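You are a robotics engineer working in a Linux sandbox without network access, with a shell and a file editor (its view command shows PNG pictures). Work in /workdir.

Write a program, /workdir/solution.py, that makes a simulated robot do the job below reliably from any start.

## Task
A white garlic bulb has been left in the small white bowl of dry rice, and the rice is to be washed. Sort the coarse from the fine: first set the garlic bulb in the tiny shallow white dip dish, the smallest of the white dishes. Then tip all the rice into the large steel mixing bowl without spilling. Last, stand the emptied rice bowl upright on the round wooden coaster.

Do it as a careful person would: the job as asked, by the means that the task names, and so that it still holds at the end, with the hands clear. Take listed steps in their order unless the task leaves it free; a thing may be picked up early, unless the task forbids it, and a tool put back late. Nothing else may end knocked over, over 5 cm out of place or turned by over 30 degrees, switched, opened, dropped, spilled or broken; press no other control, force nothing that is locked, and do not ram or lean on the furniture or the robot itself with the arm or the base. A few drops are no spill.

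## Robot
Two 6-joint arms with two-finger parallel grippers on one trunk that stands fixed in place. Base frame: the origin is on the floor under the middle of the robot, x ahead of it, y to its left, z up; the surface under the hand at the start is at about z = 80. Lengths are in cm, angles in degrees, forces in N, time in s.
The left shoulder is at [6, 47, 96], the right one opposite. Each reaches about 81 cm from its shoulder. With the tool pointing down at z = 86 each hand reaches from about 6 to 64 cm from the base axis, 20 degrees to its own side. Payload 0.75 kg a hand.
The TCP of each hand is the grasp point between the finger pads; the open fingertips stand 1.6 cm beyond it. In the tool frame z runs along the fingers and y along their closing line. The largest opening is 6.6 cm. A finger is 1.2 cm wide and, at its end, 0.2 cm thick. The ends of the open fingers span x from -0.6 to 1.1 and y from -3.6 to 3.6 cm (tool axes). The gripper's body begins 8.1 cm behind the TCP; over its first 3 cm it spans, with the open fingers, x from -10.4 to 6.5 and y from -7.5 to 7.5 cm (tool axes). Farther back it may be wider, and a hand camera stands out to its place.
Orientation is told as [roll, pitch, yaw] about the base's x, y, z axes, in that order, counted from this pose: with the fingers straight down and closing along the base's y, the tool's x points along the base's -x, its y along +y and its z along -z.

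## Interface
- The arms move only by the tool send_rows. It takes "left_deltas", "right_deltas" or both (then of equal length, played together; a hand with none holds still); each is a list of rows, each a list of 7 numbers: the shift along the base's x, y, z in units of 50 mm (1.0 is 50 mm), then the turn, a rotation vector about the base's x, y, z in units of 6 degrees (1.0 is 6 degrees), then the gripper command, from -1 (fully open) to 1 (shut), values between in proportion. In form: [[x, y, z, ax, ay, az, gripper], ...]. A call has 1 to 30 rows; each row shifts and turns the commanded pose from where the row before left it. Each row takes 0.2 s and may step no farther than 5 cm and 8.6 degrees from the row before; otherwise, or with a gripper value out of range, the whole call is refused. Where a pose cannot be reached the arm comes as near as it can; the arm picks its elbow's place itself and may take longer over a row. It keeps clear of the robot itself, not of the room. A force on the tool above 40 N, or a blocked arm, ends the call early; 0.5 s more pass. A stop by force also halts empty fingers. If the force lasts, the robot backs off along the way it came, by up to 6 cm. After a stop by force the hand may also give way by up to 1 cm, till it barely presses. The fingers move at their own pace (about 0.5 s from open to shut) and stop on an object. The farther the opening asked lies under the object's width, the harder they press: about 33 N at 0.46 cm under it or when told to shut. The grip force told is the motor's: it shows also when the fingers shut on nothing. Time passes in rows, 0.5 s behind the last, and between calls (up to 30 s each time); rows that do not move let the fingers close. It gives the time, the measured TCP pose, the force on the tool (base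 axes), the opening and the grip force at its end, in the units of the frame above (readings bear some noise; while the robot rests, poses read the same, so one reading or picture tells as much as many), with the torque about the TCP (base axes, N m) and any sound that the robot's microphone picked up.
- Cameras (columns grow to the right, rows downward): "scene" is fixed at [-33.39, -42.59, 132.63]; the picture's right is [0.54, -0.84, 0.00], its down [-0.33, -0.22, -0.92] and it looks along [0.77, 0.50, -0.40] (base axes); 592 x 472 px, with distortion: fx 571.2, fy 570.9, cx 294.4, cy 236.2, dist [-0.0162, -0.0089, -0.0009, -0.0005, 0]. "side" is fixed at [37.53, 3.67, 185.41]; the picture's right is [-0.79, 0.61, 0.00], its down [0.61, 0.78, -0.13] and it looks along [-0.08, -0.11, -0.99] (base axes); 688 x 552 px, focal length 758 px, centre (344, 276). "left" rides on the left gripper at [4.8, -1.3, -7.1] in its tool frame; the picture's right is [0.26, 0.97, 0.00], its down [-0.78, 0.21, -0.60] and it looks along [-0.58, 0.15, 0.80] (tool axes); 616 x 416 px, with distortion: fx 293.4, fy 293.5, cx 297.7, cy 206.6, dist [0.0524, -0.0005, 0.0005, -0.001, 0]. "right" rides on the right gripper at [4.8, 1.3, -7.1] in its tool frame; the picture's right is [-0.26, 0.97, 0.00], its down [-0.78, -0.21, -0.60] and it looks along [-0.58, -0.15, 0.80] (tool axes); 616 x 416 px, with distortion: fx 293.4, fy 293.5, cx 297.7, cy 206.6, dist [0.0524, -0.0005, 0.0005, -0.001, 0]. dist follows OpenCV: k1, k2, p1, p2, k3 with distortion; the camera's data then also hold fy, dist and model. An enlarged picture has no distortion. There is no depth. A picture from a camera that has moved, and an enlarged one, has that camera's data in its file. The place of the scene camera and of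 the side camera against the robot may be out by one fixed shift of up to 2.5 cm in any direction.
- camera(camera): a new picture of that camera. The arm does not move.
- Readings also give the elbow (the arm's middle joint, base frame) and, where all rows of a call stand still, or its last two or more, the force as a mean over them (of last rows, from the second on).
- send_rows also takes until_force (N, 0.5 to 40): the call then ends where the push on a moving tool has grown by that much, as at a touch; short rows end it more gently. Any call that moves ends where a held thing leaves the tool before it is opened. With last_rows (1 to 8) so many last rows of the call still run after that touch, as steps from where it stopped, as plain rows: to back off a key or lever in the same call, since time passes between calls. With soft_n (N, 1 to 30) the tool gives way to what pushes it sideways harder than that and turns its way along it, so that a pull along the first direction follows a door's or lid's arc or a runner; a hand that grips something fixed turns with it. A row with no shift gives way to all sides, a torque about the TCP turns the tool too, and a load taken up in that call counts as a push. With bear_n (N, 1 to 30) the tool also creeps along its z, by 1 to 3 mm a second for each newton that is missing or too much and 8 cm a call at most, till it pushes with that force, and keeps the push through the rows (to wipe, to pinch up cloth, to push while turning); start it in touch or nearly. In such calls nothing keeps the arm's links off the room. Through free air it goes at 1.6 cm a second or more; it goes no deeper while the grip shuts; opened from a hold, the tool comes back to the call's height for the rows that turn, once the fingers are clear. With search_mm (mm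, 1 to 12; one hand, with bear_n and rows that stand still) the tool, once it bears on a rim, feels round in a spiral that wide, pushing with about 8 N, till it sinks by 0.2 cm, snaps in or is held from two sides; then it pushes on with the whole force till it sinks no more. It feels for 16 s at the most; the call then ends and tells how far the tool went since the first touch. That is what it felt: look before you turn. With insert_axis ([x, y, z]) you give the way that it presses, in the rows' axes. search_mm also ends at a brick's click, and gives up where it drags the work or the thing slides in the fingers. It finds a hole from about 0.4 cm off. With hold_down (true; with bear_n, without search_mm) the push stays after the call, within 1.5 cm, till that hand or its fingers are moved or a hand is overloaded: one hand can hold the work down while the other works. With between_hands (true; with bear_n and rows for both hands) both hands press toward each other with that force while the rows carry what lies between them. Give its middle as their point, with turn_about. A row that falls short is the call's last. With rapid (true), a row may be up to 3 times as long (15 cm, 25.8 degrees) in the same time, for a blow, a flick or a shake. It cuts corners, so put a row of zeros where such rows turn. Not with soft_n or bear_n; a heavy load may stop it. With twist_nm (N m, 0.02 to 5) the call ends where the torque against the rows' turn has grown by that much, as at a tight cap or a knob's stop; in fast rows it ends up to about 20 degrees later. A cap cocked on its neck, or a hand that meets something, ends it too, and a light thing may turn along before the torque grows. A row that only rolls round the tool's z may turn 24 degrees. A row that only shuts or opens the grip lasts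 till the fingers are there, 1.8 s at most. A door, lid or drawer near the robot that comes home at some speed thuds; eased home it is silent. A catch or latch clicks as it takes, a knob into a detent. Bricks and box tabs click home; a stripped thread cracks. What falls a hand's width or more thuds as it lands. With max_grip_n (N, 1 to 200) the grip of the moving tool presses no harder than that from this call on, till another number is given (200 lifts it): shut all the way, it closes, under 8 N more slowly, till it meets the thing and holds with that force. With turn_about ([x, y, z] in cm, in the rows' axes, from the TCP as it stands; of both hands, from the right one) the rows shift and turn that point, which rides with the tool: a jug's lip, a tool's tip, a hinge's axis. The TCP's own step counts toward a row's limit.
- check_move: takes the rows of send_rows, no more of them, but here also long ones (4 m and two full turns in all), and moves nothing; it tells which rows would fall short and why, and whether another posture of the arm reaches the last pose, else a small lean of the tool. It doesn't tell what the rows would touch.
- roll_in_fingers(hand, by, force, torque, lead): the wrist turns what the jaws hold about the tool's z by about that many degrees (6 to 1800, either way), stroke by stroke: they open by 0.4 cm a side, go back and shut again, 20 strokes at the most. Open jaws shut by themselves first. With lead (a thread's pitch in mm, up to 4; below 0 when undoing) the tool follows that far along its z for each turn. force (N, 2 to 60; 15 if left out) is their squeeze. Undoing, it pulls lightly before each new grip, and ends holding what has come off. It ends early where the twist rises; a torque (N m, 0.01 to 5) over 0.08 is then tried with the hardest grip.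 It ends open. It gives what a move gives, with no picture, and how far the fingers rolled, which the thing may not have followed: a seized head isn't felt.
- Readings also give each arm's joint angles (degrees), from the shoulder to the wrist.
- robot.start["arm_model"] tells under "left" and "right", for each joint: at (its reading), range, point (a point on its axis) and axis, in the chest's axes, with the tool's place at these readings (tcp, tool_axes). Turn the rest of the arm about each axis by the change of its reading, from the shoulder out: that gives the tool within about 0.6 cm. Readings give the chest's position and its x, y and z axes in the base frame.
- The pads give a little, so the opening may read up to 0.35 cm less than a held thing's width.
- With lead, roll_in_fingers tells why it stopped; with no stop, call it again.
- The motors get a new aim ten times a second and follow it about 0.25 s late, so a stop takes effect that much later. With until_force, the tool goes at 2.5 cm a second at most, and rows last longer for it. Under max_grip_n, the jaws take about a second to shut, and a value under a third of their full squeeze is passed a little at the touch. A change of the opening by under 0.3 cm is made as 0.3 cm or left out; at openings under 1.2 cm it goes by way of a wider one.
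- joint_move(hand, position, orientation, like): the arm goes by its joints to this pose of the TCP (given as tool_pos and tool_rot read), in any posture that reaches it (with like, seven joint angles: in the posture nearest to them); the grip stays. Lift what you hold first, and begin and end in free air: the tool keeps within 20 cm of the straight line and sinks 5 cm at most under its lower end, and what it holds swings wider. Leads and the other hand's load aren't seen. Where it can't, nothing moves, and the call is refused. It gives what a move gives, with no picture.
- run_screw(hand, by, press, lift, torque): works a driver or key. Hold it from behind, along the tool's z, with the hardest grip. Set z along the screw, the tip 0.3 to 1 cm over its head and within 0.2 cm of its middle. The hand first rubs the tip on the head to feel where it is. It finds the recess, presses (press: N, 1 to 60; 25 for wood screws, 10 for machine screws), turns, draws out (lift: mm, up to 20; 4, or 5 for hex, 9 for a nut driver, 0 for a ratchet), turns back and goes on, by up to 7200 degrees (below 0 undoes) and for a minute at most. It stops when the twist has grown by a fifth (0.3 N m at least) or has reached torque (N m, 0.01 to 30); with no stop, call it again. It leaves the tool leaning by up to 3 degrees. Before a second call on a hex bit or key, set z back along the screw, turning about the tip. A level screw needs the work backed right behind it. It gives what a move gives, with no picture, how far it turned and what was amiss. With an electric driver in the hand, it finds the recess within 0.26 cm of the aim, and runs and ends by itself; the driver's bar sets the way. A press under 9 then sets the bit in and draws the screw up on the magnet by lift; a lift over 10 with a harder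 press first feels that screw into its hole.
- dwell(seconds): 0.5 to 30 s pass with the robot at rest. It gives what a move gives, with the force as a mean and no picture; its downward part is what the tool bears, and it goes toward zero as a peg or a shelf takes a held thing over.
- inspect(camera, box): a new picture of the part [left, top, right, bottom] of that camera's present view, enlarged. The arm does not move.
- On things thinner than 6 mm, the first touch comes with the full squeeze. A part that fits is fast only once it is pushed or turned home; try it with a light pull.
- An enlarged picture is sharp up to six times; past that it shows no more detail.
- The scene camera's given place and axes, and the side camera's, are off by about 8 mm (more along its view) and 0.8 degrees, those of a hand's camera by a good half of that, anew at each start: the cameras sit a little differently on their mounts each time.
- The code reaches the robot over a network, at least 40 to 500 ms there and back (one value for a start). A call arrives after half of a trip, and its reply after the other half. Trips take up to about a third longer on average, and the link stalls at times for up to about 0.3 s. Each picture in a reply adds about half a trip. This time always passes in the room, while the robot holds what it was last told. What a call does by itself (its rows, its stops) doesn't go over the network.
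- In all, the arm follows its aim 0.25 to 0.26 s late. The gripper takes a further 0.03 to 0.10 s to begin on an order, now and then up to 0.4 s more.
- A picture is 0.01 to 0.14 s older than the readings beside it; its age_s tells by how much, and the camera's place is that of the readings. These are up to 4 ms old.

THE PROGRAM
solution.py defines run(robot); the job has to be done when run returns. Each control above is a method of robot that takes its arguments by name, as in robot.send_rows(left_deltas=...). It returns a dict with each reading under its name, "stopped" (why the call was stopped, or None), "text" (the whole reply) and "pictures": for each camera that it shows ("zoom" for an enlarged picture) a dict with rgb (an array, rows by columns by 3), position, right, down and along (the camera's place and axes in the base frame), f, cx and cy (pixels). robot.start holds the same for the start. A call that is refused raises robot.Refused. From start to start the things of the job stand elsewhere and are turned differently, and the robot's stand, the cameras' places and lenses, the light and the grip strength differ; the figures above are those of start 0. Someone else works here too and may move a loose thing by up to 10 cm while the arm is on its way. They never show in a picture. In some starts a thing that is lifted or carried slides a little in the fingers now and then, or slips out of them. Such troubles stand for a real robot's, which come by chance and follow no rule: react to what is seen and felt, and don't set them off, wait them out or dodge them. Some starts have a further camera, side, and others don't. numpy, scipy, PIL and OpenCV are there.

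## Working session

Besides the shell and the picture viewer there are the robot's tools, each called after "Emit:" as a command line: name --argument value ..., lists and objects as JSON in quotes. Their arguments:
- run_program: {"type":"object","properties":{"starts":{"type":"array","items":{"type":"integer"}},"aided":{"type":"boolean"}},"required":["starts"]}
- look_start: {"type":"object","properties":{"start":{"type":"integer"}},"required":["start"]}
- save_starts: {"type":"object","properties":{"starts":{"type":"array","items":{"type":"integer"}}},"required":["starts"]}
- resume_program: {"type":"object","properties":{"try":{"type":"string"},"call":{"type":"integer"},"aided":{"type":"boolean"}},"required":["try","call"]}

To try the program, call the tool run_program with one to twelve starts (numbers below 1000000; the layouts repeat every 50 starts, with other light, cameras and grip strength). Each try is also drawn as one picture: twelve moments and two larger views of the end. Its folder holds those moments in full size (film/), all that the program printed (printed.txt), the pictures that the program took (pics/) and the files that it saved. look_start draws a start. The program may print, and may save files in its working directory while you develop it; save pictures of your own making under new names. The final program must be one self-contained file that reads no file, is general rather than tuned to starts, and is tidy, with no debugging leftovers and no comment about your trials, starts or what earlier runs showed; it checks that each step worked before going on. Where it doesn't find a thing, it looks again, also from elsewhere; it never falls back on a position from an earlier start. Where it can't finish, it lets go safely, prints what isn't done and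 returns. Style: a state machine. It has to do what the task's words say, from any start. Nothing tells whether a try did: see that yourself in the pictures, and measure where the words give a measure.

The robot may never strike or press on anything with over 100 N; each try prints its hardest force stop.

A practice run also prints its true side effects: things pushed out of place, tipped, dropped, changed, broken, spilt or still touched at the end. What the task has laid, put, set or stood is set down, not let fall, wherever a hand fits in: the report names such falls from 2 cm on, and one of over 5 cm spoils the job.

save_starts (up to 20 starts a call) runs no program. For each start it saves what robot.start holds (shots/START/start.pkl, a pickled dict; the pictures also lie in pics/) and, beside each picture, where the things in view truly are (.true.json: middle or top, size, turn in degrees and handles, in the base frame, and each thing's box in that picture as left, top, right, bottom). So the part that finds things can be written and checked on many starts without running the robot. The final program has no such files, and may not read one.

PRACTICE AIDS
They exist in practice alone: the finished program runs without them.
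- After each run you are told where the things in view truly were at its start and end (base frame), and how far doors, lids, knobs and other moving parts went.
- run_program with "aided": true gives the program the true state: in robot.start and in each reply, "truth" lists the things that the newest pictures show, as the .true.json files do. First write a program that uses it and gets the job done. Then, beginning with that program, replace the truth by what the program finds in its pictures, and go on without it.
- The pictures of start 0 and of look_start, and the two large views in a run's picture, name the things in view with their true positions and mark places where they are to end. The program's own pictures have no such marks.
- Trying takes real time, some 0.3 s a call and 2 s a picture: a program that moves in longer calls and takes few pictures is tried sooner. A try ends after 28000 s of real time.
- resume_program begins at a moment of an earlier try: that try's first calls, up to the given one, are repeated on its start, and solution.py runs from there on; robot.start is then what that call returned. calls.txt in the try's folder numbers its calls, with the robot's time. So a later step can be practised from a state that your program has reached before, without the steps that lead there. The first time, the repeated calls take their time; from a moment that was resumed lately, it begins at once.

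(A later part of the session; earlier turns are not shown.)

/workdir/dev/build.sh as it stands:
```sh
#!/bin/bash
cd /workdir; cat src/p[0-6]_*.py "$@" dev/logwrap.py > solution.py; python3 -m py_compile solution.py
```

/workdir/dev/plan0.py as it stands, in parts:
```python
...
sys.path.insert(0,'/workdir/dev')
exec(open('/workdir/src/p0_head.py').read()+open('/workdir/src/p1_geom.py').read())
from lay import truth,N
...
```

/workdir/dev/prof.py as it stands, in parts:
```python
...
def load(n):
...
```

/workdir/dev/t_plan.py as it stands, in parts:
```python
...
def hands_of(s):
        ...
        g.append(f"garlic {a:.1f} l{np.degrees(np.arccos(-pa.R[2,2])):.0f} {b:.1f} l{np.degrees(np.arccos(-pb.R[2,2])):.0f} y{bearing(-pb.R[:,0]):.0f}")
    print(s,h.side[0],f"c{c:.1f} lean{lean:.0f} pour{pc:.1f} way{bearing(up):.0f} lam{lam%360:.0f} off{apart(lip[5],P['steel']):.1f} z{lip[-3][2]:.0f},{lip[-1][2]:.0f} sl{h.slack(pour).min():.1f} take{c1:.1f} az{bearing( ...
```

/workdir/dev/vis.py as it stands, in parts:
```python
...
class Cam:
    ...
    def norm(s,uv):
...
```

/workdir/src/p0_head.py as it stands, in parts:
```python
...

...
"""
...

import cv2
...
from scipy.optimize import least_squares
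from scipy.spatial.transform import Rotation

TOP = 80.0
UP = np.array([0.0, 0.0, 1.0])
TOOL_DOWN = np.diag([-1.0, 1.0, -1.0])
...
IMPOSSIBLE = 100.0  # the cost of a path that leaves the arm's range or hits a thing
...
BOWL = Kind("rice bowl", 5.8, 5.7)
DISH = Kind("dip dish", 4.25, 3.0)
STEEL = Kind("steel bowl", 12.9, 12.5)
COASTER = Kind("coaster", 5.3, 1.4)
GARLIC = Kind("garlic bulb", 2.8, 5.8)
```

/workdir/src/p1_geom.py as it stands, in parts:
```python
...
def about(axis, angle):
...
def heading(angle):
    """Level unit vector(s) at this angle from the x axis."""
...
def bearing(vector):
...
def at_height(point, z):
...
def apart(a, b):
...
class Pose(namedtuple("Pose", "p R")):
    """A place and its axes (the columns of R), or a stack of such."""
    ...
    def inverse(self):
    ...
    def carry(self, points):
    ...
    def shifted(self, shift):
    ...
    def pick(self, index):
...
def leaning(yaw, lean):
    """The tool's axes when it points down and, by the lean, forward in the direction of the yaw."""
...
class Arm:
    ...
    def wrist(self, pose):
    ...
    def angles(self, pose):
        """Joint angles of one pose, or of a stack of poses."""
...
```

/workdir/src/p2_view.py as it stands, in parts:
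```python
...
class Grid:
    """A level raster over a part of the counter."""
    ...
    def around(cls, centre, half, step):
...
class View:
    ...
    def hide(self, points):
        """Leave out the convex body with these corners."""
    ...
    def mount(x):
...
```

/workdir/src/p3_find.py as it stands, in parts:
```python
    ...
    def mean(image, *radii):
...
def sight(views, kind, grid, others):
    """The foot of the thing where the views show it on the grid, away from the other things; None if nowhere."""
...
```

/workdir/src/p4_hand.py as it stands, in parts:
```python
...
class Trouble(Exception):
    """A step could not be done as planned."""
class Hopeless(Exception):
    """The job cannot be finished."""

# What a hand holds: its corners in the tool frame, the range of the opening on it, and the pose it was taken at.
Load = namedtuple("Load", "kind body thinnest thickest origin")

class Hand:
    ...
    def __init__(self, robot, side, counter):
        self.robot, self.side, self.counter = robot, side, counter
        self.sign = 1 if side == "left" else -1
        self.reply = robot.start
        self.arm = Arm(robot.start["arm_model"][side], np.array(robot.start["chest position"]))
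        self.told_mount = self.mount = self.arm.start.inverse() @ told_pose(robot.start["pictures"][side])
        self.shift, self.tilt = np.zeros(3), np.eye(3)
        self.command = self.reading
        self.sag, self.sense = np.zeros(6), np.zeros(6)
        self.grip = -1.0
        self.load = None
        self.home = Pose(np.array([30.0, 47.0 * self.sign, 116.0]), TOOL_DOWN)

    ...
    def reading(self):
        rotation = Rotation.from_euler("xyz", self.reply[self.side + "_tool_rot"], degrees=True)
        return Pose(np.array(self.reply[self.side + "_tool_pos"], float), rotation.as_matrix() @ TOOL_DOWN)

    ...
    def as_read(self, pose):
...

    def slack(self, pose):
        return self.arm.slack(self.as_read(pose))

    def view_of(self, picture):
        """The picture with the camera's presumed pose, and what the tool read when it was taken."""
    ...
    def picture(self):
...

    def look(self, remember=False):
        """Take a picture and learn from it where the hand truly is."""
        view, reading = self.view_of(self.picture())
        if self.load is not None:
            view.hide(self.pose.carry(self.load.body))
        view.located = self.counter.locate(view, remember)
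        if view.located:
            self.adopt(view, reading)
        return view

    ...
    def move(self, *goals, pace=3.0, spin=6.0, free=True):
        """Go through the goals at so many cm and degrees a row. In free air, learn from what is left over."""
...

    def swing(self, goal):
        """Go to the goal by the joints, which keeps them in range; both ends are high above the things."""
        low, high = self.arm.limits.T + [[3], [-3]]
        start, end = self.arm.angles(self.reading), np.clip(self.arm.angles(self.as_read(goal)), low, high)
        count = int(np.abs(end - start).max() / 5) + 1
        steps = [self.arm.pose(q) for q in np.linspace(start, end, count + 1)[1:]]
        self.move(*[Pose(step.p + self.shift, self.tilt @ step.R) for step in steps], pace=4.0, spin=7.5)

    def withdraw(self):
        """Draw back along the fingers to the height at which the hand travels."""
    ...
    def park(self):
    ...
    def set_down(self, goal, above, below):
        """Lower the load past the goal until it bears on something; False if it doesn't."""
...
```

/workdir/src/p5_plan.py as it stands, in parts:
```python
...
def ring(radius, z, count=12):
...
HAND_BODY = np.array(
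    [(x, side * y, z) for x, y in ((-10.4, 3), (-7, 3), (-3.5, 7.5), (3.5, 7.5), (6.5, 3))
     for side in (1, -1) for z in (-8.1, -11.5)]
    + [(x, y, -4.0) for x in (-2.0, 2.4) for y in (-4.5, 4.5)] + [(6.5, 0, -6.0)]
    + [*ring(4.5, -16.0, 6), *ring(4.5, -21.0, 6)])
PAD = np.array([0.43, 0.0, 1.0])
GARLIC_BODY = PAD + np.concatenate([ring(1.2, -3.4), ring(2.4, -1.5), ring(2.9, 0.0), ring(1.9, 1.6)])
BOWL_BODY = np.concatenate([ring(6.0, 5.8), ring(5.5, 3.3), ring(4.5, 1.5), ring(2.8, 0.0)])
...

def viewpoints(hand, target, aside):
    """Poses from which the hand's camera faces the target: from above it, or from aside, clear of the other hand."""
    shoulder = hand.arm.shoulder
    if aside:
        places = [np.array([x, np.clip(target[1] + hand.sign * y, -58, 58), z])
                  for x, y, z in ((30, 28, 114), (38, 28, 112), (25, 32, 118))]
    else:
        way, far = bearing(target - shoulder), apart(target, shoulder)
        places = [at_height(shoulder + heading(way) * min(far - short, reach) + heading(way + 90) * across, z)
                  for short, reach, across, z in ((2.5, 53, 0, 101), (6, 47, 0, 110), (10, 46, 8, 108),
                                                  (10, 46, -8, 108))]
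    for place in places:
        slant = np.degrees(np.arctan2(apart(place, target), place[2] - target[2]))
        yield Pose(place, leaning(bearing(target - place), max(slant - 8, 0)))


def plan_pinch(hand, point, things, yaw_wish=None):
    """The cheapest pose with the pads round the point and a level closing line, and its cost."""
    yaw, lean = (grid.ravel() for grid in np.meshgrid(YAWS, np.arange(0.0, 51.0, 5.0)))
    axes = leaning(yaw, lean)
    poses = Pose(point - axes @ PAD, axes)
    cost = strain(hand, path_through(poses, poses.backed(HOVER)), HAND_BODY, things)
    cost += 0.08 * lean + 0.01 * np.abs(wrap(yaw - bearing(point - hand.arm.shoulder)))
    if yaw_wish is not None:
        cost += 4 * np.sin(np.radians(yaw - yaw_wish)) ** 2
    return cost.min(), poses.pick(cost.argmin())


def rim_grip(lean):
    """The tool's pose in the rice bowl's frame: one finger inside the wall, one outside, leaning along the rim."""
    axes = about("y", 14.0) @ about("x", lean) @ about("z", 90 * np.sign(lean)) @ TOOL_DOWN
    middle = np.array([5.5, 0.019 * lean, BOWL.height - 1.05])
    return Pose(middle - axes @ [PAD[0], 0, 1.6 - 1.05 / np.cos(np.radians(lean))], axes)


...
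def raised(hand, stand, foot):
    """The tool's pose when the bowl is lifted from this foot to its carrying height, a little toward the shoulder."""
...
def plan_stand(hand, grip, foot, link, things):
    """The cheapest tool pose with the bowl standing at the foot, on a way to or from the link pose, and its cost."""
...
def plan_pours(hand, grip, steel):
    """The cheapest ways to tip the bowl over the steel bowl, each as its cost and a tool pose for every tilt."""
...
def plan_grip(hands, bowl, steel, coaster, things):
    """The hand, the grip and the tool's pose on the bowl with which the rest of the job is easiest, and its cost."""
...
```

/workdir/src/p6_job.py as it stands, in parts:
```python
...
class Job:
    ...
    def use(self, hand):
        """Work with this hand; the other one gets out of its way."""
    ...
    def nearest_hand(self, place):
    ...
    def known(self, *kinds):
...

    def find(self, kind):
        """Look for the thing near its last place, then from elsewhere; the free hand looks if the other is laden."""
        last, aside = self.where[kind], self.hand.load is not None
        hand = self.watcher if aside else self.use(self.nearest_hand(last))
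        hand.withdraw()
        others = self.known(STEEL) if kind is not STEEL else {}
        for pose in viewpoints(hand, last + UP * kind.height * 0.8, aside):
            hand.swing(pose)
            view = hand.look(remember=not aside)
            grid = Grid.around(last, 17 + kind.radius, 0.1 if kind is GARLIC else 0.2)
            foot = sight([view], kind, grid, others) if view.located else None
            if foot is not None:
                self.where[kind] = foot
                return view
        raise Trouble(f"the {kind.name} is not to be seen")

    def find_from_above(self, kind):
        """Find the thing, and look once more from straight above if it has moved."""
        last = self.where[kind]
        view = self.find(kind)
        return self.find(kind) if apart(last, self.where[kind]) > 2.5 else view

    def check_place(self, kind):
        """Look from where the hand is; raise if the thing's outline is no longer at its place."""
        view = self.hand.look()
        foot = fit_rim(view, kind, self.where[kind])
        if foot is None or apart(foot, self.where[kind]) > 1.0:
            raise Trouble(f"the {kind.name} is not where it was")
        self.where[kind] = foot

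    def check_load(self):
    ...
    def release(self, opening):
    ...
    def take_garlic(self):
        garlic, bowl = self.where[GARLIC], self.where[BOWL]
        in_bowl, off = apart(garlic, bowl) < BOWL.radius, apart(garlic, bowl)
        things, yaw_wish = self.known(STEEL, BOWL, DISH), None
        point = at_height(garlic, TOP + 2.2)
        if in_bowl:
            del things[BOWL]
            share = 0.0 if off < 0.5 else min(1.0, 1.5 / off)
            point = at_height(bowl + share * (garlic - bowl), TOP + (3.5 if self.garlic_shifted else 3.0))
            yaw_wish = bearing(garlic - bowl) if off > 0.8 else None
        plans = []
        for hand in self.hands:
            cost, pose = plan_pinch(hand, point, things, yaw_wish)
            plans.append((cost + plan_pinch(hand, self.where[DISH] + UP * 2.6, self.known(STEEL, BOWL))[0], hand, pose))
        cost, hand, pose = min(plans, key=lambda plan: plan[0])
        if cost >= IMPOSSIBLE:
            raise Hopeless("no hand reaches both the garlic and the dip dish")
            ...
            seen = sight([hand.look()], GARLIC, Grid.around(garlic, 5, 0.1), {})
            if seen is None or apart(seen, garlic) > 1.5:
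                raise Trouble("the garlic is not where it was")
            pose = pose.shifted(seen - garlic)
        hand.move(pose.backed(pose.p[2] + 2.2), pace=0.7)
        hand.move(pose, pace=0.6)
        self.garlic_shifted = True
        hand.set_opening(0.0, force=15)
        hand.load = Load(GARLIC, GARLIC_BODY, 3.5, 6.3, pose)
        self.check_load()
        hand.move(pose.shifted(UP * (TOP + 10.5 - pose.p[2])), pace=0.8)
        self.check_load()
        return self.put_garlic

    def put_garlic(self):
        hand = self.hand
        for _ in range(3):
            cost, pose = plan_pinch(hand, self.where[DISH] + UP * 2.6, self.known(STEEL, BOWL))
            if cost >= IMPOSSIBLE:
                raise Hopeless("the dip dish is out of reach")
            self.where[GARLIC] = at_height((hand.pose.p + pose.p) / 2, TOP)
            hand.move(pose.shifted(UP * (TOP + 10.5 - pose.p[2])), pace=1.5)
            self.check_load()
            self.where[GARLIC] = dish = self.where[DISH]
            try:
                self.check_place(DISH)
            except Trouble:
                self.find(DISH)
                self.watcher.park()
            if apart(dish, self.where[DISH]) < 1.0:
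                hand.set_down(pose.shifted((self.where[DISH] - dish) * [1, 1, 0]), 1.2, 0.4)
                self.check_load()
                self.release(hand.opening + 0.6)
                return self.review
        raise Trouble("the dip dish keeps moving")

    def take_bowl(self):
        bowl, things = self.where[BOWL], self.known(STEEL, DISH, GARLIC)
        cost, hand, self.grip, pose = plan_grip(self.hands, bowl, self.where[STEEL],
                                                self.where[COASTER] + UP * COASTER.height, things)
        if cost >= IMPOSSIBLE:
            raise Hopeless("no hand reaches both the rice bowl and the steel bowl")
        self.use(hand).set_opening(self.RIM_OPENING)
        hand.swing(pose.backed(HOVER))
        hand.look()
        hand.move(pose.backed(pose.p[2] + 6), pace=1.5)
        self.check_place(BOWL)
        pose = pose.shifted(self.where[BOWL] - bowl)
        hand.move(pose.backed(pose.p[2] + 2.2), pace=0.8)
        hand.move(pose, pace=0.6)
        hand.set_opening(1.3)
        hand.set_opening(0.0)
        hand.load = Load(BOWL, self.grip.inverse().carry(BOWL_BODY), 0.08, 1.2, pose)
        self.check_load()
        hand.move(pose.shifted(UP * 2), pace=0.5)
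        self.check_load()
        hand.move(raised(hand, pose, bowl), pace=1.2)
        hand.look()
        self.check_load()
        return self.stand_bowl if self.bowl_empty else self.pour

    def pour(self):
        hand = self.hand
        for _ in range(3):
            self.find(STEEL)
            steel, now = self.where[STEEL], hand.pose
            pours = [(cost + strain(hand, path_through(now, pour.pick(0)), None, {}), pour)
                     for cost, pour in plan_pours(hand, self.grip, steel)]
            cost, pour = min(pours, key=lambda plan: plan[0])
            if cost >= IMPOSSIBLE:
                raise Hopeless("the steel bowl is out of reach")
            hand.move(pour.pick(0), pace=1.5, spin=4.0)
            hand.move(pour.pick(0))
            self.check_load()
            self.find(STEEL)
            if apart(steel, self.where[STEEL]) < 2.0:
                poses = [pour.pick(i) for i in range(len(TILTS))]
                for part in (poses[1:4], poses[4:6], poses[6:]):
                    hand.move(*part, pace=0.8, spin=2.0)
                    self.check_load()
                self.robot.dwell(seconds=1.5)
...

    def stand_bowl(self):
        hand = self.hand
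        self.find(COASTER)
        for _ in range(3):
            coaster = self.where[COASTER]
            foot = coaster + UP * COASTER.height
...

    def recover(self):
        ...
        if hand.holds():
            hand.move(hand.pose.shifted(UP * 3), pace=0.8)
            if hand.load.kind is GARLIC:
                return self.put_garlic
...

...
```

View /tmp/m1.png

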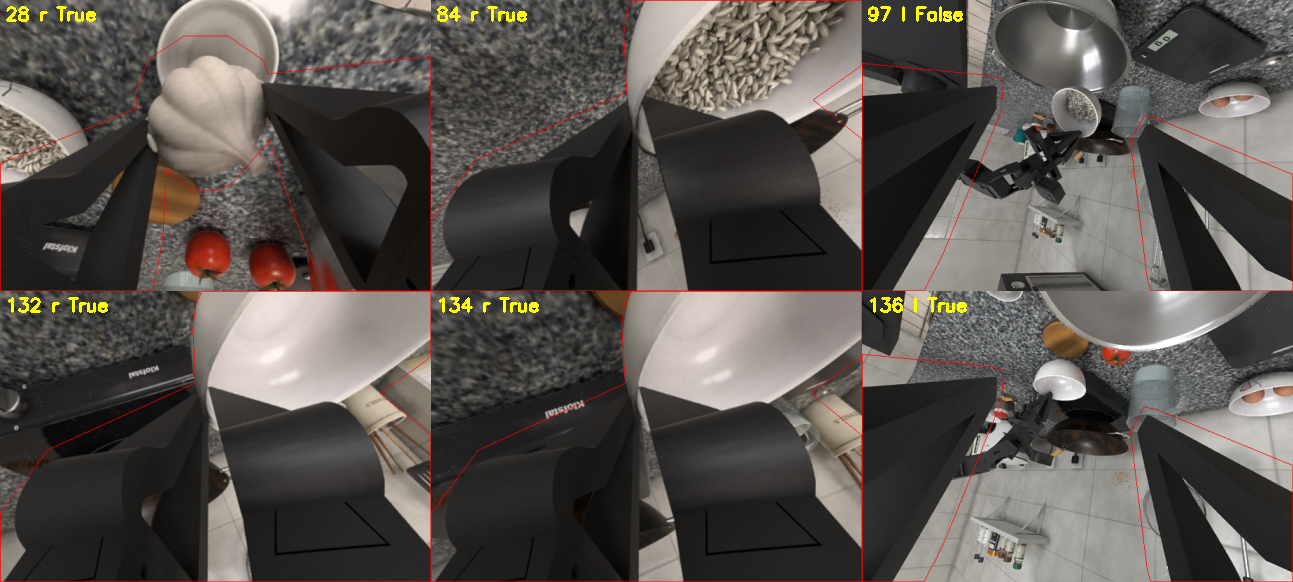

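```bash
cd /workdir && python3 - <<'E'
import re
def sub(path, old, new, cnt=1):
    s=open(path).read(); assert s.count(old)>=1,(path,old); s=s.replace(old,new) if cnt==0 else s.replace(old,new,cnt); open(path,'w').write(s)

# geometry: arm skeleton
sub('src/p1_geom.py','''    def slack(self, pose):
        """What is left of the arm's reach''','''    def skeleton(self, pose):
        """Points along the upper arm and the forearm at one pose, or at a stack of poses."""
        q = self.angles(pose)
        elbow = self.shoulder + self.upper * (about("z", q[..., 0]) @ about("y", q[..., 1]))[..., None, :, 2]
        share = np.linspace(0, 1, 7)[:, None]
        return np.concatenate([elbow + share * (end - elbow)
                               for end in (self.shoulder, self.wrist(pose)[..., None, :])], -2)

    def slack(self, pose):
        """What is left of the arm's reach''')

sub('src/p4_hand.py','''    def look(self, remember=False):
        """Take a picture and learn from it where the hand truly is."""
        view, reading = self.view_of(self.picture())
        if self.load is not None:
            view.hide(self.pose.carry(self.load.body))
''','''    def look(self, remember=False, hidden=()):
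        """Take a picture, less the hidden bodies, and learn from it where the hand truly is."""
        view, reading = self.view_of(self.picture())
        for body in hidden:
            view.hide(body)
        if self.load is not None:
            view.hide(self.pose.carry(self.load.body))
''')
sub('src/p4_hand.py','47.0 * self.sign, 116.0','50.0 * self.sign, 116.0')
sub('src/p4_hand.py','''    def swing(self, goal):
        """Go to the goal by the joints, which keeps them in range; both ends are high above the things."""
        low, high = self.arm.limits.T + [[3], [-3]]
        start, end = self.arm.angles(self.reading), np.clip(self.arm.angles(self.as_read(goal)), low, high)
        count = int(np.abs(end - start).max() / 5) + 1
        steps = [self.arm.pose(q) for q in np.linspace(start, end, count + 1)[1:]]
        self.move(*[Pose(step.p + self.shift, self.tilt @ step.R) for step in steps], pace=4.0, spin=7.5)
''','''    def arc_to(self, goal):
        """Poses on the way to the goal by the joints, which keeps them in range."""
        low, high = self.arm.limits.T + [[3], [-3]]
        start, end = self.arm.angles(self.reading), np.clip(self.arm.angles(self.as_read(goal)), low, high)
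        count = int(np.abs(end - start).max() / 5) + 1
        steps = [self.arm.pose(q) for q in np.linspace(start, end, count + 1)[1:]]
        return [Pose(step.p + self.shift, self.tilt @ step.R) for step in steps]

    def swing(self, goal):
        """Go from one pose high above the things to another."""
        self.move(*self.arc_to(goal), pace=4.0, spin=7.5)
''')

s=open('src/p5_plan.py').read()
a=s.index('def viewpoints'); b=s.index('def plan_pinch')
s=s[:a]+'''def hull_points(hand, pose):
    """Points on the arm, the hand and its load at one pose."""
    body = HAND_BODY if hand.load is None else np.concatenate([HAND_BODY, hand.load.body])
    return np.concatenate([hand.arm.skeleton(hand.as_read(pose)), pose.carry([*body, PAD])])


def views_from_above(hand, target):
    """Poses from which the hand's camera looks down on the target, the best first."""
    shoulder = hand.arm.shoulder
    way, far = bearing(target - shoulder), apart(target, shoulder)
    for short, reach, across, z in ((2.5, 53, 0, 101), (6, 47, 0, 110), (10, 46, 8, 108), (10, 46, -8, 108)):
        place = at_height(shoulder + heading(way) * min(far - short, reach) + heading(way + 90) * across, z)
        slant = np.degrees(np.arctan2(apart(place, target), place[2] - target[2]))
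        yield Pose(place, leaning(bearing(target - place), max(slant - 8, 0)))


def views_from_aside(hand, worker, kind, foot, steel):
    """Poses, clear of the working arm, from which the hand's camera sees the thing's rim, the best first."""
    rim, target = foot + ring(kind.radius, kind.height), foot + UP * kind.height
    busy = hull_points(worker, worker.pose)
    blocks = [*busy, *(steel + point for point in [*ring(9.5, 9.5), *ring(5, 9.5, 6)] if kind is not STEEL)]
    places = np.stack(np.meshgrid([18, 26, 34, 42], hand.sign * np.arange(-12, 56, 6), [106, 112, 118]), -1)
    places = places.reshape(-1, 3).astype(float)
    way = target - places
    lean = np.maximum(np.degrees(np.arctan2(np.hypot(way[:, 0], way[:, 1]), -way[:, 2])) - 35, 0)
    poses = Pose(places, leaning(bearing(way) - bearing(TOOL_DOWN @ hand.mount.R[:, 2]), lean))
    rays = rim - (poses @ hand.mount).p[:, None]
    near = (poses @ hand.mount).p[:, None, None] + rays[:, :, None] * np.linspace(0.2, 0.95, 20)[:, None]
    hidden = (KDTree(blocks).query(near)[0].min(-1) < 3.5).mean(-1)
    cost = 0.08 * np.linalg.norm(way, axis=1) + 0.1 * lean + 8 * hidden + IMPOSSIBLE * (hand.slack(poses) < 1)
    cost += 0.15 * np.maximum(20 - np.linalg.norm(places[:, :2] - steel[:2], axis=1), 0)
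    tried = []
    for i in np.argsort(cost):
        if cost[i] < IMPOSSIBLE and len(tried) < 4 and all(np.linalg.norm(places[i] - other) > 10 for other in tried):
            arc = np.concatenate([hull_points(hand, step) for step in hand.arc_to(poses.pick(i))])
            if KDTree(busy).query(arc)[0].min() > 13:
                tried.append(places[i])
                yield poses.pick(i)


'''+s[b:]
s=s.replace('about("y", 14.0) @ about("x", lean)','about("y", 19.0) @ about("x", lean)')
open('src/p5_plan.py','w').write(s)
sub('src/p0_head.py','from scipy.spatial.transform','from scipy.spatial import KDTree\nfrom scipy.spatial.transform')

s=open('src/p6_job.py').read()
a=s.index('    def find(self, kind):'); b=s.index('    def check_place')
s=s[:a]+'''    def spot(self, kind, view):
        """Whether the view shows the thing near its last place; if so, its place is put right."""
        grid = Grid.around(self.where[kind], 17 + kind.radius, 0.1 if kind is GARLIC else 0.2)
        foot = sight([view], kind, grid, self.known(STEEL) if kind is not STEEL else {}) if view.located else None
        if foot is not None:
            self.where[kind] = foot
        return foot is not None

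    def find(self, kind):
        """Look for the thing with an empty hand, from several places if need be, until it is seen from above."""
        for _ in range(2):
            last = self.where[kind]
            hand = self.use(self.nearest_hand(last))
            hand.withdraw()
            for pose in views_from_above(hand, last + UP * kind.height * 0.8):
                hand.swing(pose)
                view = hand.look(remember=True)
                if self.spot(kind, view):
                    break
            else:
                raise Trouble(f"the {kind.name} is not to be seen")
            if apart(last, self.where[kind]) < 2.5:
                break
        return view

    def watch(self, kind):
        """Look for the thing with the free hand while the laden one waits; returns how far the thing has moved."""
        last, worker, watcher = self.where[kind], self.hand, self.watcher
        hidden = [worker.pose.carry(body) for body in (HAND_BODY, worker.load.body)]
        for pose in views_from_aside(watcher, worker, kind, last, self.where[STEEL]):
            watcher.swing(pose)
            view = watcher.look(hidden=hidden)
            watcher.park()
            if self.spot(kind, view):
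                return apart(last, self.where[kind])
        raise Trouble(f"the {kind.name} is not to be seen")

'''+s[b:]
s=s.replace('find_from_above','find')
s=s.replace('TOP + (3.5 if self.garlic_shifted else 3.0)','TOP + (3.1 if self.garlic_shifted else 2.75)')
a=s.index('    def put_garlic'); b=s.index('    def take_bowl')
s=s[:a]+'''    def put_garlic(self):
        hand = self.hand
        for _ in range(3):
            dish = self.where[DISH]
            cost, pose = plan_pinch(hand, at_height(dish, TOP + 2.65), self.known(STEEL, BOWL))
            if cost >= IMPOSSIBLE:
                raise Hopeless("the dip dish is out of reach")
            hand.move(pose.shifted(UP * (TOP + 10.5 - pose.p[2])), pace=1.5)
            self.check_load()
            try:
                self.check_place(DISH)
            except Trouble:
                if self.watch(DISH) > 1.0:
                    continue
            hand.set_down(pose.shifted((self.where[DISH] - dish) * [1, 1, 0]), 0.8, 0.0)
            self.check_load()
            self.release(hand.opening + 0.6)
            return self.review
        raise Trouble("the dip dish keeps moving")

'''+s[b:]
s=s.replace('''            self.find(STEEL)
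            steel, now = self.where[STEEL], hand.pose
''','''            steel, now = self.where[STEEL], hand.pose
''')
s=s.replace('''            self.find(STEEL)
            if apart(steel, self.where[STEEL]) < 2.0:
''','''            if self.watch(STEEL) < 2.0:
''')
s=s.replace('''        self.find(COASTER)
        for _ in range(3):''','''        for _ in range(3):''')
s=s.replace('''            self.find(COASTER)
            if apart(coaster, self.where[COASTER]) < 1.0:
                hand.set_down(pose, 1.2, 1.6)''','''            if self.watch(COASTER) < 1.5:
                hand.set_down(pose, 1.2, 1.6)''')
s=s.replace('''            hand.move(hand.pose.shifted(UP * 3), pace=0.8)
            if hand.load.kind is GARLIC:''','''            pose = hand.pose
            hand.move(pose.shifted(UP * max(0.0, hand.load.height - pose.p[2])), pace=0.8)
            if hand.load.kind is GARLIC:''')
s=s.replace('Load(GARLIC, GARLIC_BODY, 3.5, 6.3, pose)','Load(GARLIC, GARLIC_BODY, 3.5, 6.3, pose, TOP + 10.5)')
s=s.replace('0.08, 1.2, pose)','0.08, 1.2, pose, raised(hand, pose, bowl).p[2])')
open('src/p6_job.py','w').write(s)
sub('src/p4_hand.py','''# What a hand holds: its corners in the tool frame, the range of the opening on it, and the pose it was taken at.
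Load = namedtuple("Load", "kind body thinnest thickest origin")''','''# What a hand holds: its corners in the tool frame, the range of the opening on it, the pose it was taken at
# and the TCP's height for carrying it.
Load = namedtuple("Load", "kind body thinnest thickest origin height")''')
E
cat > dev/t_w.py <<'E'
from t_plan import *
for s in map(int,sys.argv[1:]):
    H=hands_of(s); P=places(s); t=time.time()
    things={STEEL:P['steel'],DISH:P['dish'],GARLIC:P['dish']}
    c,h,G,pose=plan_grip(H,P['bowl'],P['steel'],P['coaster']+UP*1.4,things)
    w=H[h is H[0]]
    def put(hand,pose):
        hand.reply=dict(hand.reply); hand.reply[hand.side+'_tool_pos']=pose.p; hand.reply[hand.side+'_tool_rot']=Rotation.from_matrix(pose.R@TOOL_DOWN).as_euler('xyz',degrees=True)
    put(w,w.home); h.load=Load(BOWL,G.inverse().carry(BOWL_BODY),0,1,pose,100)
    pour=plan_pours(h,G,P['steel'])[0][1]; c2,p2=plan_stand(h,G,P['coaster']+UP*1.4,pour.pick(0),things)
    out=[]
    for kind,key,at in ((STEEL,'steel',pour.pick(0)),(COASTER,'coaster',p2.shifted(UP*7))):
        put(h,at); t=time.time()
        V=list(views_from_aside(w,h,kind,P[key],P['steel']))
        out.append(f"{key} n{len(V)} "+' '.join(f"{v.p.astype(int).tolist()}l{np.degrees(np.arccos(-v.R[2,2])):.0f}" for v in V[:2])+f' {time.time()-t:.1f}s')
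    home=min(KDTree(hull_points(w,w.home)).query(hull_points(h,p))[0].min() for p in [pose,p2]+[pour.pick(i) for i in range(9)])
    print(s,h.side[0],f'c{c:.1f} home{home:.0f}',*out)
E
python3 dev/t_w.py 0 1 3 6 9 17 20 26 29 38 45 46
```

```text
0 r c1.5 home27 steel n4 [42, 36, 118]l10 [26, 36, 118]l12 0.1s coaster n4 [18, 6, 106]l21 [18, 18, 118]l15 0.0s
1 r c2.1 home25 steel n4 [42, 36, 118]l4 [42, 36, 106]l21 0.1s coaster n4 [18, 6, 106]l18 [18, 6, 118]l7 0.0s
3 r c1.2 home28 steel n4 [42, 30, 106]l28 [34, 36, 118]l15 0.1s coaster n4 [42, 24, 118]l12 [18, 0, 112]l12 0.0s
6 l c3.7 home40 steel n4 [26, 6, 106]l26 [18, 0, 118]l19 0.0s coaster n4 [42, -30, 106]l14 [18, -18, 106]l19 0.0s
9 r c4.3 home25 steel n4 [42, 42, 118]l5 [42, 42, 106]l22 0.0s coaster n4 [18, 12, 106]l22 [18, 0, 106]l19 0.0s
17 l c1.6 home33 steel n4 [26, -6, 118]l13 [42, -6, 106]l30 0.0s coaster n4 [42, -36, 106]l17 [26, -30, 106]l18 0.0s
20 r c1.8 home26 steel n4 [42, 36, 118]l8 [42, 36, 106]l26 0.1s coaster n4 [18, 0, 112]l14 [26, 6, 106]l16 0.0s
26 r c6.2 home24 steel n4 [42, 42, 118]l0 [34, 48, 112]l17 0.0s coaster n4 [26, 12, 106]l17 [18, 6, 112]l14 0.0s
29 r c2.6 home23 steel n4 [42, 36, 118]l0 [26, 42, 118]l5 0.1s coaster n4 [18, 6, 106]l18 [18, 18, 106]l24 0.0s
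38 r c1.6 home26 steel n4 [42, 36, 118]l9 [26, 36, 118]l12 0.1s coaster n4 [18, 6, 106]l22 [18, 6, 118]l11 0.0s
45 l c1.3 home47 steel n4 [34, 6, 106]l28 [26, 0, 112]l26 0.0s coaster n4 [34, -24, 106]l19 [42, -18, 112]l4 0.0s
46 l c1.2 home34 steel n4 [18, 0, 118]l17 [34, -6, 106]l32 0.0s coaster n4 [42, -30, 106]l16 [26, -30, 106]l21 0.0s
```

```bash
cd /workdir && sed -i 's/np.meshgrid(\[18, 26, 34, 42\]/np.meshgrid([24, 32, 40]/' src/p5_plan.py && dev/build.sh && echo ok
```

```text
ok
```

Emit:
run_program --starts '[1,45,2,9]' --aided true

```text
start 1: the program ran to its end; ended at 154 s after 86 calls; force stops 0; side effects: none; picture: runs/010_start1/film.png
truly, at the start (base frame, cm): garlic bulb middle [40.0, -22.0, 83.3], turned -90.0 degrees; dip dish middle [32.1, -8.3, 81.5], turned 70.0 degrees; small rice bowl middle [40.0, -22.0, 82.8], turned -90.0 degrees; steel mixing bowl middle [38.0, 16.0, 86.2], turned -90.0 degrees; round wooden coaster middle [47.0, -10.0, 80.7], turned -90.0 degrees; scrap of leek skin middle [24.0, 62.3, 80.1], turned -85.0 degrees; leek middle [51.1, 58.6, 82.9], turned -90.0 degrees; bamboo chopping board middle [40.4, 64.5, 80.9], turned -90.0 degrees
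truly, at the end (base frame, cm): garlic bulb middle [32.8, -8.0, 83.5], turned 113.0 degrees; dip dish middle [32.1, -8.3, 81.5], turned 71.0 degrees; small rice bowl middle [47.4, -8.9, 84.2], turned -25.0 degrees; steel mixing bowl middle [38.0, 16.0, 86.2], turned -90.0 degrees; round wooden coaster middle [47.0, -10.0, 80.7], turned -90.0 degrees; bamboo chopping board middle [40.4, 64.5, 80.9], turned -90.0 degrees; leek middle [51.1, 58.6, 82.9], turned -90.0 degrees; dial middle [55.0, -61.0, 84.8], turned to 0.0 degrees (shut 0.0, open 355.0); ginger root middle [53.5, -53.0, 81.1], turned -10.0 degrees; pepper mill's head middle [65.0, -65.0, 94.7], turned to 0.0 degrees (shut 0.0, open 360.0); kitchen timer middle [55.0, -61.0, 81.7], turned -100.0 degrees; induction plate heat dial middle [56.4, -36.0, 83.7], turned to 210.0 degrees (shut 210.0, open 0.0)
truly, parts that move: induction plate heat dial turns from 210 (shut) to 0 (open) degrees: 210 at the start, 210 to 210 on the way, 210 at the end; kitchen scale tare button slides from 0 (shut) to 2 (open) mm: -0 at the start, -0 to -0 on the way, -0 at the end; top drawer slides from 0 (shut) to 475 (open) mm: 0 at the start, 0 to 0 on the way, 0 at the end; second drawer slides from 0 (shut) to 475 (open) mm: 0 at the start, 0 to 0 on the way, 0 at the end; dial turns from 0 (shut) to 355 (open) degrees: 0 at the start, 0 to 0 on the way, 0 at the end; pepper mill's head turns from 0 (shut) to 360 (open) degrees: 0 at the start, 0 to 0 on the way, 0 at the end
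Done.

start 45: the program ran to its end; ended at 176 s after 93 calls; force stops 0; side effects: none; picture: runs/010_start45/film.png
truly, at the start (base frame, cm): garlic bulb middle [45.0, -7.0, 83.3], turned -90.0 degrees; dip dish middle [35.0, 11.4, 81.5], turned -84.0 degrees; small rice bowl middle [45.0, -7.0, 82.8], turned -90.0 degrees; steel mixing bowl middle [39.8, 32.3, 86.2], turned 91.0 degrees; round wooden coaster middle [52.0, 5.0, 80.7], turned -90.0 degrees; dial middle [60.0, -46.0, 84.8], turned to 0.0 degrees (shut 0.0, open 355.0)
truly, at the end (base frame, cm): garlic bulb middle [34.8, 11.5, 83.4], turned -80.0 degrees; dip dish middle [34.9, 11.4, 81.5], turned -84.0 degrees; small rice bowl middle [52.4, 4.3, 84.2], turned -71.0 degrees; steel mixing bowl middle [39.8, 32.3, 86.2], turned 91.0 degrees; round wooden coaster middle [52.0, 5.0, 80.7], turned -90.0 degrees; dial middle [60.0, -46.0, 84.8], turned to 0.0 degrees (shut 0.0, open 355.0)
truly, parts that move: dial turns from 0 (shut) to 355 (open) degrees: 0 at the start, 0 to 0 on the way, 0 at the end; induction plate heat dial turns from 210 (shut) to 0 (open) degrees: 210 at the start, 210 to 210 on the way, 210 at the end; top drawer slides from 0 (shut) to 475 (open) mm: 0 at the start, 0 to 0 on the way, 0 at the end; pepper mill's head turns from 0 (shut) to 360 (open) degrees: 0 at the start, 0 to 0 on the way, 0 at the end; kitchen scale tare button slides from 0 (shut) to 2 (open) mm: -0 at the start, -0 to -0 on the way, -0 at the end; left pan cupboard door turns from 0 (shut) to 108 (open) degrees: 0 at the start, 0 to 0 on the way, 0 at the end; second drawer slides from 0 (shut) to 475 (open) mm: 0 at the start, 0 to 0 on the way, 0 at the end
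Done.

start 2: the program ran to its end; ended at 184 s after 104 calls; force stops 0; side effects: none; picture: runs/010_start2/film.png
truly, at the start (base frame, cm): garlic bulb middle [40.0, -22.0, 83.3], turned -90.0 degrees; dip dish middle [31.9, -9.3, 81.5], turned -169.0 degrees; small rice bowl middle [40.0, -22.0, 82.8], turned -90.0 degrees; steel mixing bowl middle [33.7, 17.0, 86.2], turned 174.0 degrees; round wooden coaster middle [47.0, -10.0, 80.7], turned -90.0 degrees; scrap of leek skin middle [24.0, 62.3, 80.1], turned -85.0 degrees; leek middle [51.1, 58.6, 82.9], turned -90.0 degrees; bamboo chopping board middle [40.4, 64.5, 80.9], turned -90.0 degrees
truly, at the end (base frame, cm): garlic bulb middle [32.7, -9.5, 83.7], turned -90.0 degrees; dip dish middle [31.9, -9.3, 81.5], turned -169.0 degrees; small rice bowl middle [46.6, -8.7, 84.2], turned -6.0 degrees; steel mixing bowl middle [33.7, 17.0, 86.2], turned 174.0 degrees; round wooden coaster middle [47.0, -10.0, 80.7], turned -90.0 degrees; bamboo chopping board middle [40.4, 64.5, 80.9], turned -90.0 degrees; leek middle [51.1, 58.6, 82.9], turned -90.0 degrees; dial middle [55.0, -61.0, 84.8], turned to 0.0 degrees (shut 0.0, open 355.0); ginger root middle [53.5, -53.0, 81.1], turned -10.0 degrees; pepper mill's head middle [65.0, -65.0, 94.7], turned to 0.0 degrees (shut 0.0, open 360.0); kitchen timer middle [55.0, -61.0, 81.7], turned -100.0 degrees; induction plate heat dial middle [56.4, -36.0, 83.7], turned to 210.0 degrees (shut 210.0, open 0.0)
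truly, parts that move: induction plate heat dial turns from 210 (shut) to 0 (open) degrees: 210 at the start, 210 to 210 on the way, 210 at the end; dial turns from 0 (shut) to 355 (open) degrees: 0 at the start, 0 to 0 on the way, 0 at the end; pepper mill's head turns from 0 (shut) to 360 (open) degrees: 0 at the start, 0 to 0 on the way, 0 at the end; kitchen scale tare button slides from 0 (shut) to 2 (open) mm: -0 at the start, -0 to -0 on the way, -0 at the end; top drawer slides from 0 (shut) to 475 (open) mm: 0 at the start, 0 to 0 on the way, 0 at the end; second drawer slides from 0 (shut) to 475 (open) mm: 0 at the start, 0 to 0 on the way, 0 at the end; left pan cupboard door turns from 0 (shut) to 108 (open) degrees: 0 at the start, 0 to 0 on the way, 0 at the end
take_bowl: the right arm fell short: stopped in row 10 (right hand): the held thing left the tool; the commanded pose is now the measured one
Done.

start 9: the program ran to its end; ended at 155 s after 87 calls; force stops 0; side effects: none; picture: runs/010_start9/film.png
truly, at the start (base frame, cm): garlic bulb middle [45.0, -17.0, 83.3], turned -90.0 degrees; dip dish middle [36.4, -3.0, 81.5], turned -144.0 degrees; small rice bowl middle [45.0, -17.0, 82.8], turned -90.0 degrees; steel mixing bowl middle [43.0, 21.0, 86.2], turned -90.0 degrees; round wooden coaster middle [52.0, -5.0, 80.7], turned -90.0 degrees; scrap of leek skin middle [29.0, 67.3, 80.1], turned -85.0 degrees
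truly, at the end (base frame, cm): garlic bulb middle [36.7, -3.0, 83.4], turned -101.0 degrees; dip dish middle [36.4, -3.0, 81.5], turned -144.0 degrees; small rice bowl middle [51.4, -4.3, 84.2], turned -77.0 degrees; steel mixing bowl middle [43.0, 21.0, 86.2], turned -90.0 degrees; round wooden coaster middle [52.0, -5.0, 80.7], turned -90.0 degrees; bamboo chopping board middle [45.4, 69.5, 80.9], turned -90.0 degrees; dial middle [60.0, -56.0, 84.8], turned to 0.0 degrees (shut 0.0, open 355.0); leek middle [56.1, 63.6, 82.9], turned -90.0 degrees
truly, parts that move: induction plate heat dial turns from 210 (shut) to 0 (open) degrees: 210 at the start, 210 to 210 on the way, 210 at the end; kitchen scale tare button slides from 0 (shut) to 2 (open) mm: -0 at the start, -0 to -0 on the way, -0 at the end; top drawer slides from 0 (shut) to 475 (open) mm: 0 at the start, 0 to 0 on the way, 0 at the end; left pan cupboard door turns from 0 (shut) to 108 (open) degrees: 0 at the start, 0 to 0 on the way, 0 at the end; second drawer slides from 0 (shut) to 475 (open) mm: 0 at the start, 0 to 0 on the way, 0 at the end; dial turns from 0 (shut) to 355 (open) degrees: 0 at the start, 0 to 0 on the way, 0 at the end
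Done.
```

```bash
cd /workdir && cat > dev/n.sh <<'E'
#!/bin/bash
grep -v "^  #[0-9]* [0-9]" /workdir/runs/$1/notes.txt | sed 's/ shift.*//' | grep -v "57.7, 65\|62.7, 7"
E
chmod +x dev/n.sh; sed -n '/STATE take_bowl/,/STATE pour/p' runs/010_start2/notes.txt | sed 's/ shift.*//' | cut -c1-190
```

```text
STATE take_bowl
     plan_grip 1.62 right lean -25.00 [ 34.18 -22.18  85.2 ]
  #41 60.50 r 3 [37.96, -24.03, 101.53] [1.8, 0.1, 33.3] F [8.3, 6.4, -0.6] w 3.19 0.00 
  #42 65.30 r 20 [30.9, -29.2, 97.75] [-18.3, -25.8, 104.4] F [11.7, 5.6, 2.4] w 3.19 0.00 
       truth g[32.1, -8.9, 83.4] t2 f80.7
  #43 look r True tool [ 30.7  -28.96  97.41]
  #44 67.40 r 5 [32.38, -25.88, 90.93] [-17.1, -26.4, 104.3] F [3.2, 1.1, 7.2] w 3.19 0.10 
       truth g[32.1, -8.9, 83.7] t3 f80.9
  #45 look r True tool [ 32.09 -25.61  90.64]
     check_place rice bowl [ 39.89 -21.89  80.  ]
  #46 69.70 r 6 [33.82, -23.77, 87.67] [-18.3, -26.1, 103.6] F [-10.0, -6.7, 3.2] w 3.19 0.00 
       truth g[32.1, -8.9, 83.4] t2 f80.7
  #47 71.30 r 5 [34.42, -22.56, 85.39] [-18.3, -26.1, 103.6] F [-9.3, -7.1, 3.9] w 3.19 0.10 
  #48 72.70 r 3 [34.6, -22.4, 85.5] [-19.2, -26.4, 104.1] F [-5.4, -4.2, 5.3] w 1.29 0.00 
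  #49 74.20 r 3 [34.58, -22.43, 85.37] [-18.7, -26.4, 103.4] F [-5.2, -4.0, 0.5] w 0.38 23.20 
       truth b[39.9, -21.4, 83.1] t5 f79.7
  #50 75.80 r 5 [34.31, -22.33, 87.57] [-18.4, -27.2, 103.8] F [-1.3, 1.4, -13.3] w 0.42 23.00 
       truth b[39.7, -21.3, 85.3] t4 f82.0
  #51 79.00 r 12 [31.97, -24.04, 99.19] [-19.9, -27.8, 105.3] F [1.1, 1.6, 2.1] w 0.00 18.50 stopped in row 10 (right hand): the held thing left the tool; the commanded pose is now the measu
       truth b[31.7, -23.8, 82.8] t0 f80.0
EXC Trouble('the right arm fell short: stopped in row 10 (right hand): the held thing left the tool; the commanded pose is now the measured one')
STATE recover
  #52 80.40 r 3 [32.01, -24.09, 99.17] [-19.9, -27.9, 105.0] F [1.2, -1.3, 0.6] w 3.19 0.10 
  #53 81.80 r 3 [31.99, -24.06, 99.16] [-19.9, -27.9, 105.1] F [4.2, 0.6, 2.4] w 6.61 0.10 
STATE review
  #54 86.10 r 18 [30.79, -11.49, 100.54] [2.8, 1.0, 51.5] F [-10.9, -14.5, -6.2] w 6.61 0.00 
       truth g[32.1, -8.9, 83.7] t3 f81.0
  #55 look r True tool [ 30.94 -11.03 100.22]
     sight dip dish [31.89 -9.23 80.  ]
     sight garlic bulb [32.1 -8.7 80. ]
  #56 88.50 r 6 [29.56, -25.86, 101.7] [1.7, -0.6, 39.0] F [10.8, 10.4, 5.2] w 6.61 0.10 
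  #57 look r True tool [ 29.78 -25.5  101.44]
     sight rice bowl [ 31.7  -23.62  80.  ]
     rice_area 32.17
STATE take_bowl
     plan_grip 1.62 right lean -25.00 [ 27.11 -20.19  85.2 ]
  #58 91.10 r 3 [29.64, -26.01, 101.7] [1.9, -0.6, 38.8] F [7.7, 7.2, 0.5] w 3.19 0.10 
  #59 93.10 r 7 [20.51, -23.87, 97.47] [-17.7, -23.8, 62.7] F [3.9, 11.0, 3.4] w 3.19 0.10 
       truth g[32.1, -8.9, 83.4] t0 f80.8
  #60 look r True tool [ 20.54 -23.09  97.58]
  #61 95.20 r 5 [23.6, -22.7, 90.59] [-18.1, -23.0, 63.3] F [0.3, 2.2, 6.8] w 3.19 0.00 
       truth g[32.1, -9.0, 83.7] t2 f81.0
  #62 look r True tool [ 23.43 -21.94  90.67]
     check_place rice bowl [ 31.69 -23.62  80.  ]
  #63 97.50 r 6 [26.2, -21.4, 87.36] [-17.8, -23.9, 62.3] F [-7.1, -9.9, 2.2] w 3.19 0.00 
       truth g[32.1, -8.9, 83.4] t1 f80.8
  #64 99.10 r 5 [27.33, -20.97, 85.15] [-17.9, -24.3, 62.8] F [-6.1, -7.5, 4.7] w 3.19 0.00 
  #65 100.50 r 3 [27.36, -20.94, 85.13] [-17.8, -24.4, 62.8] F [-5.8, -6.4, 2.3] w 1.29 0.10 
  #66 102.00 r 3 [27.37, -20.93, 85.05] [-17.6, -24.3, 62.5] F [-3.9, -6.6, 1.3] w 0.38 23.40 
       truth b[32.0, -23.1, 83.3] t7 f79.5
  #67 103.80 r 5 [27.21, -21.11, 87.17] [-18.1, -24.3, 62.3] F [2.4, -1.5, -10.5] w 0.38 22.80 
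       truth b[31.9, -23.3, 85.5] t8 f81.6
  #68 106.80 r 12 [24.24, -23.43, 100.65] [-18.1, -24.2, 63.1] F [2.7, 0.3, -12.6] w 0.38 23.00 
       truth b[29.3, -25.7, 99.2] t8 f95.2
  #69 look r True tool [ 24.32 -22.73 100.72]
STATE pour
```

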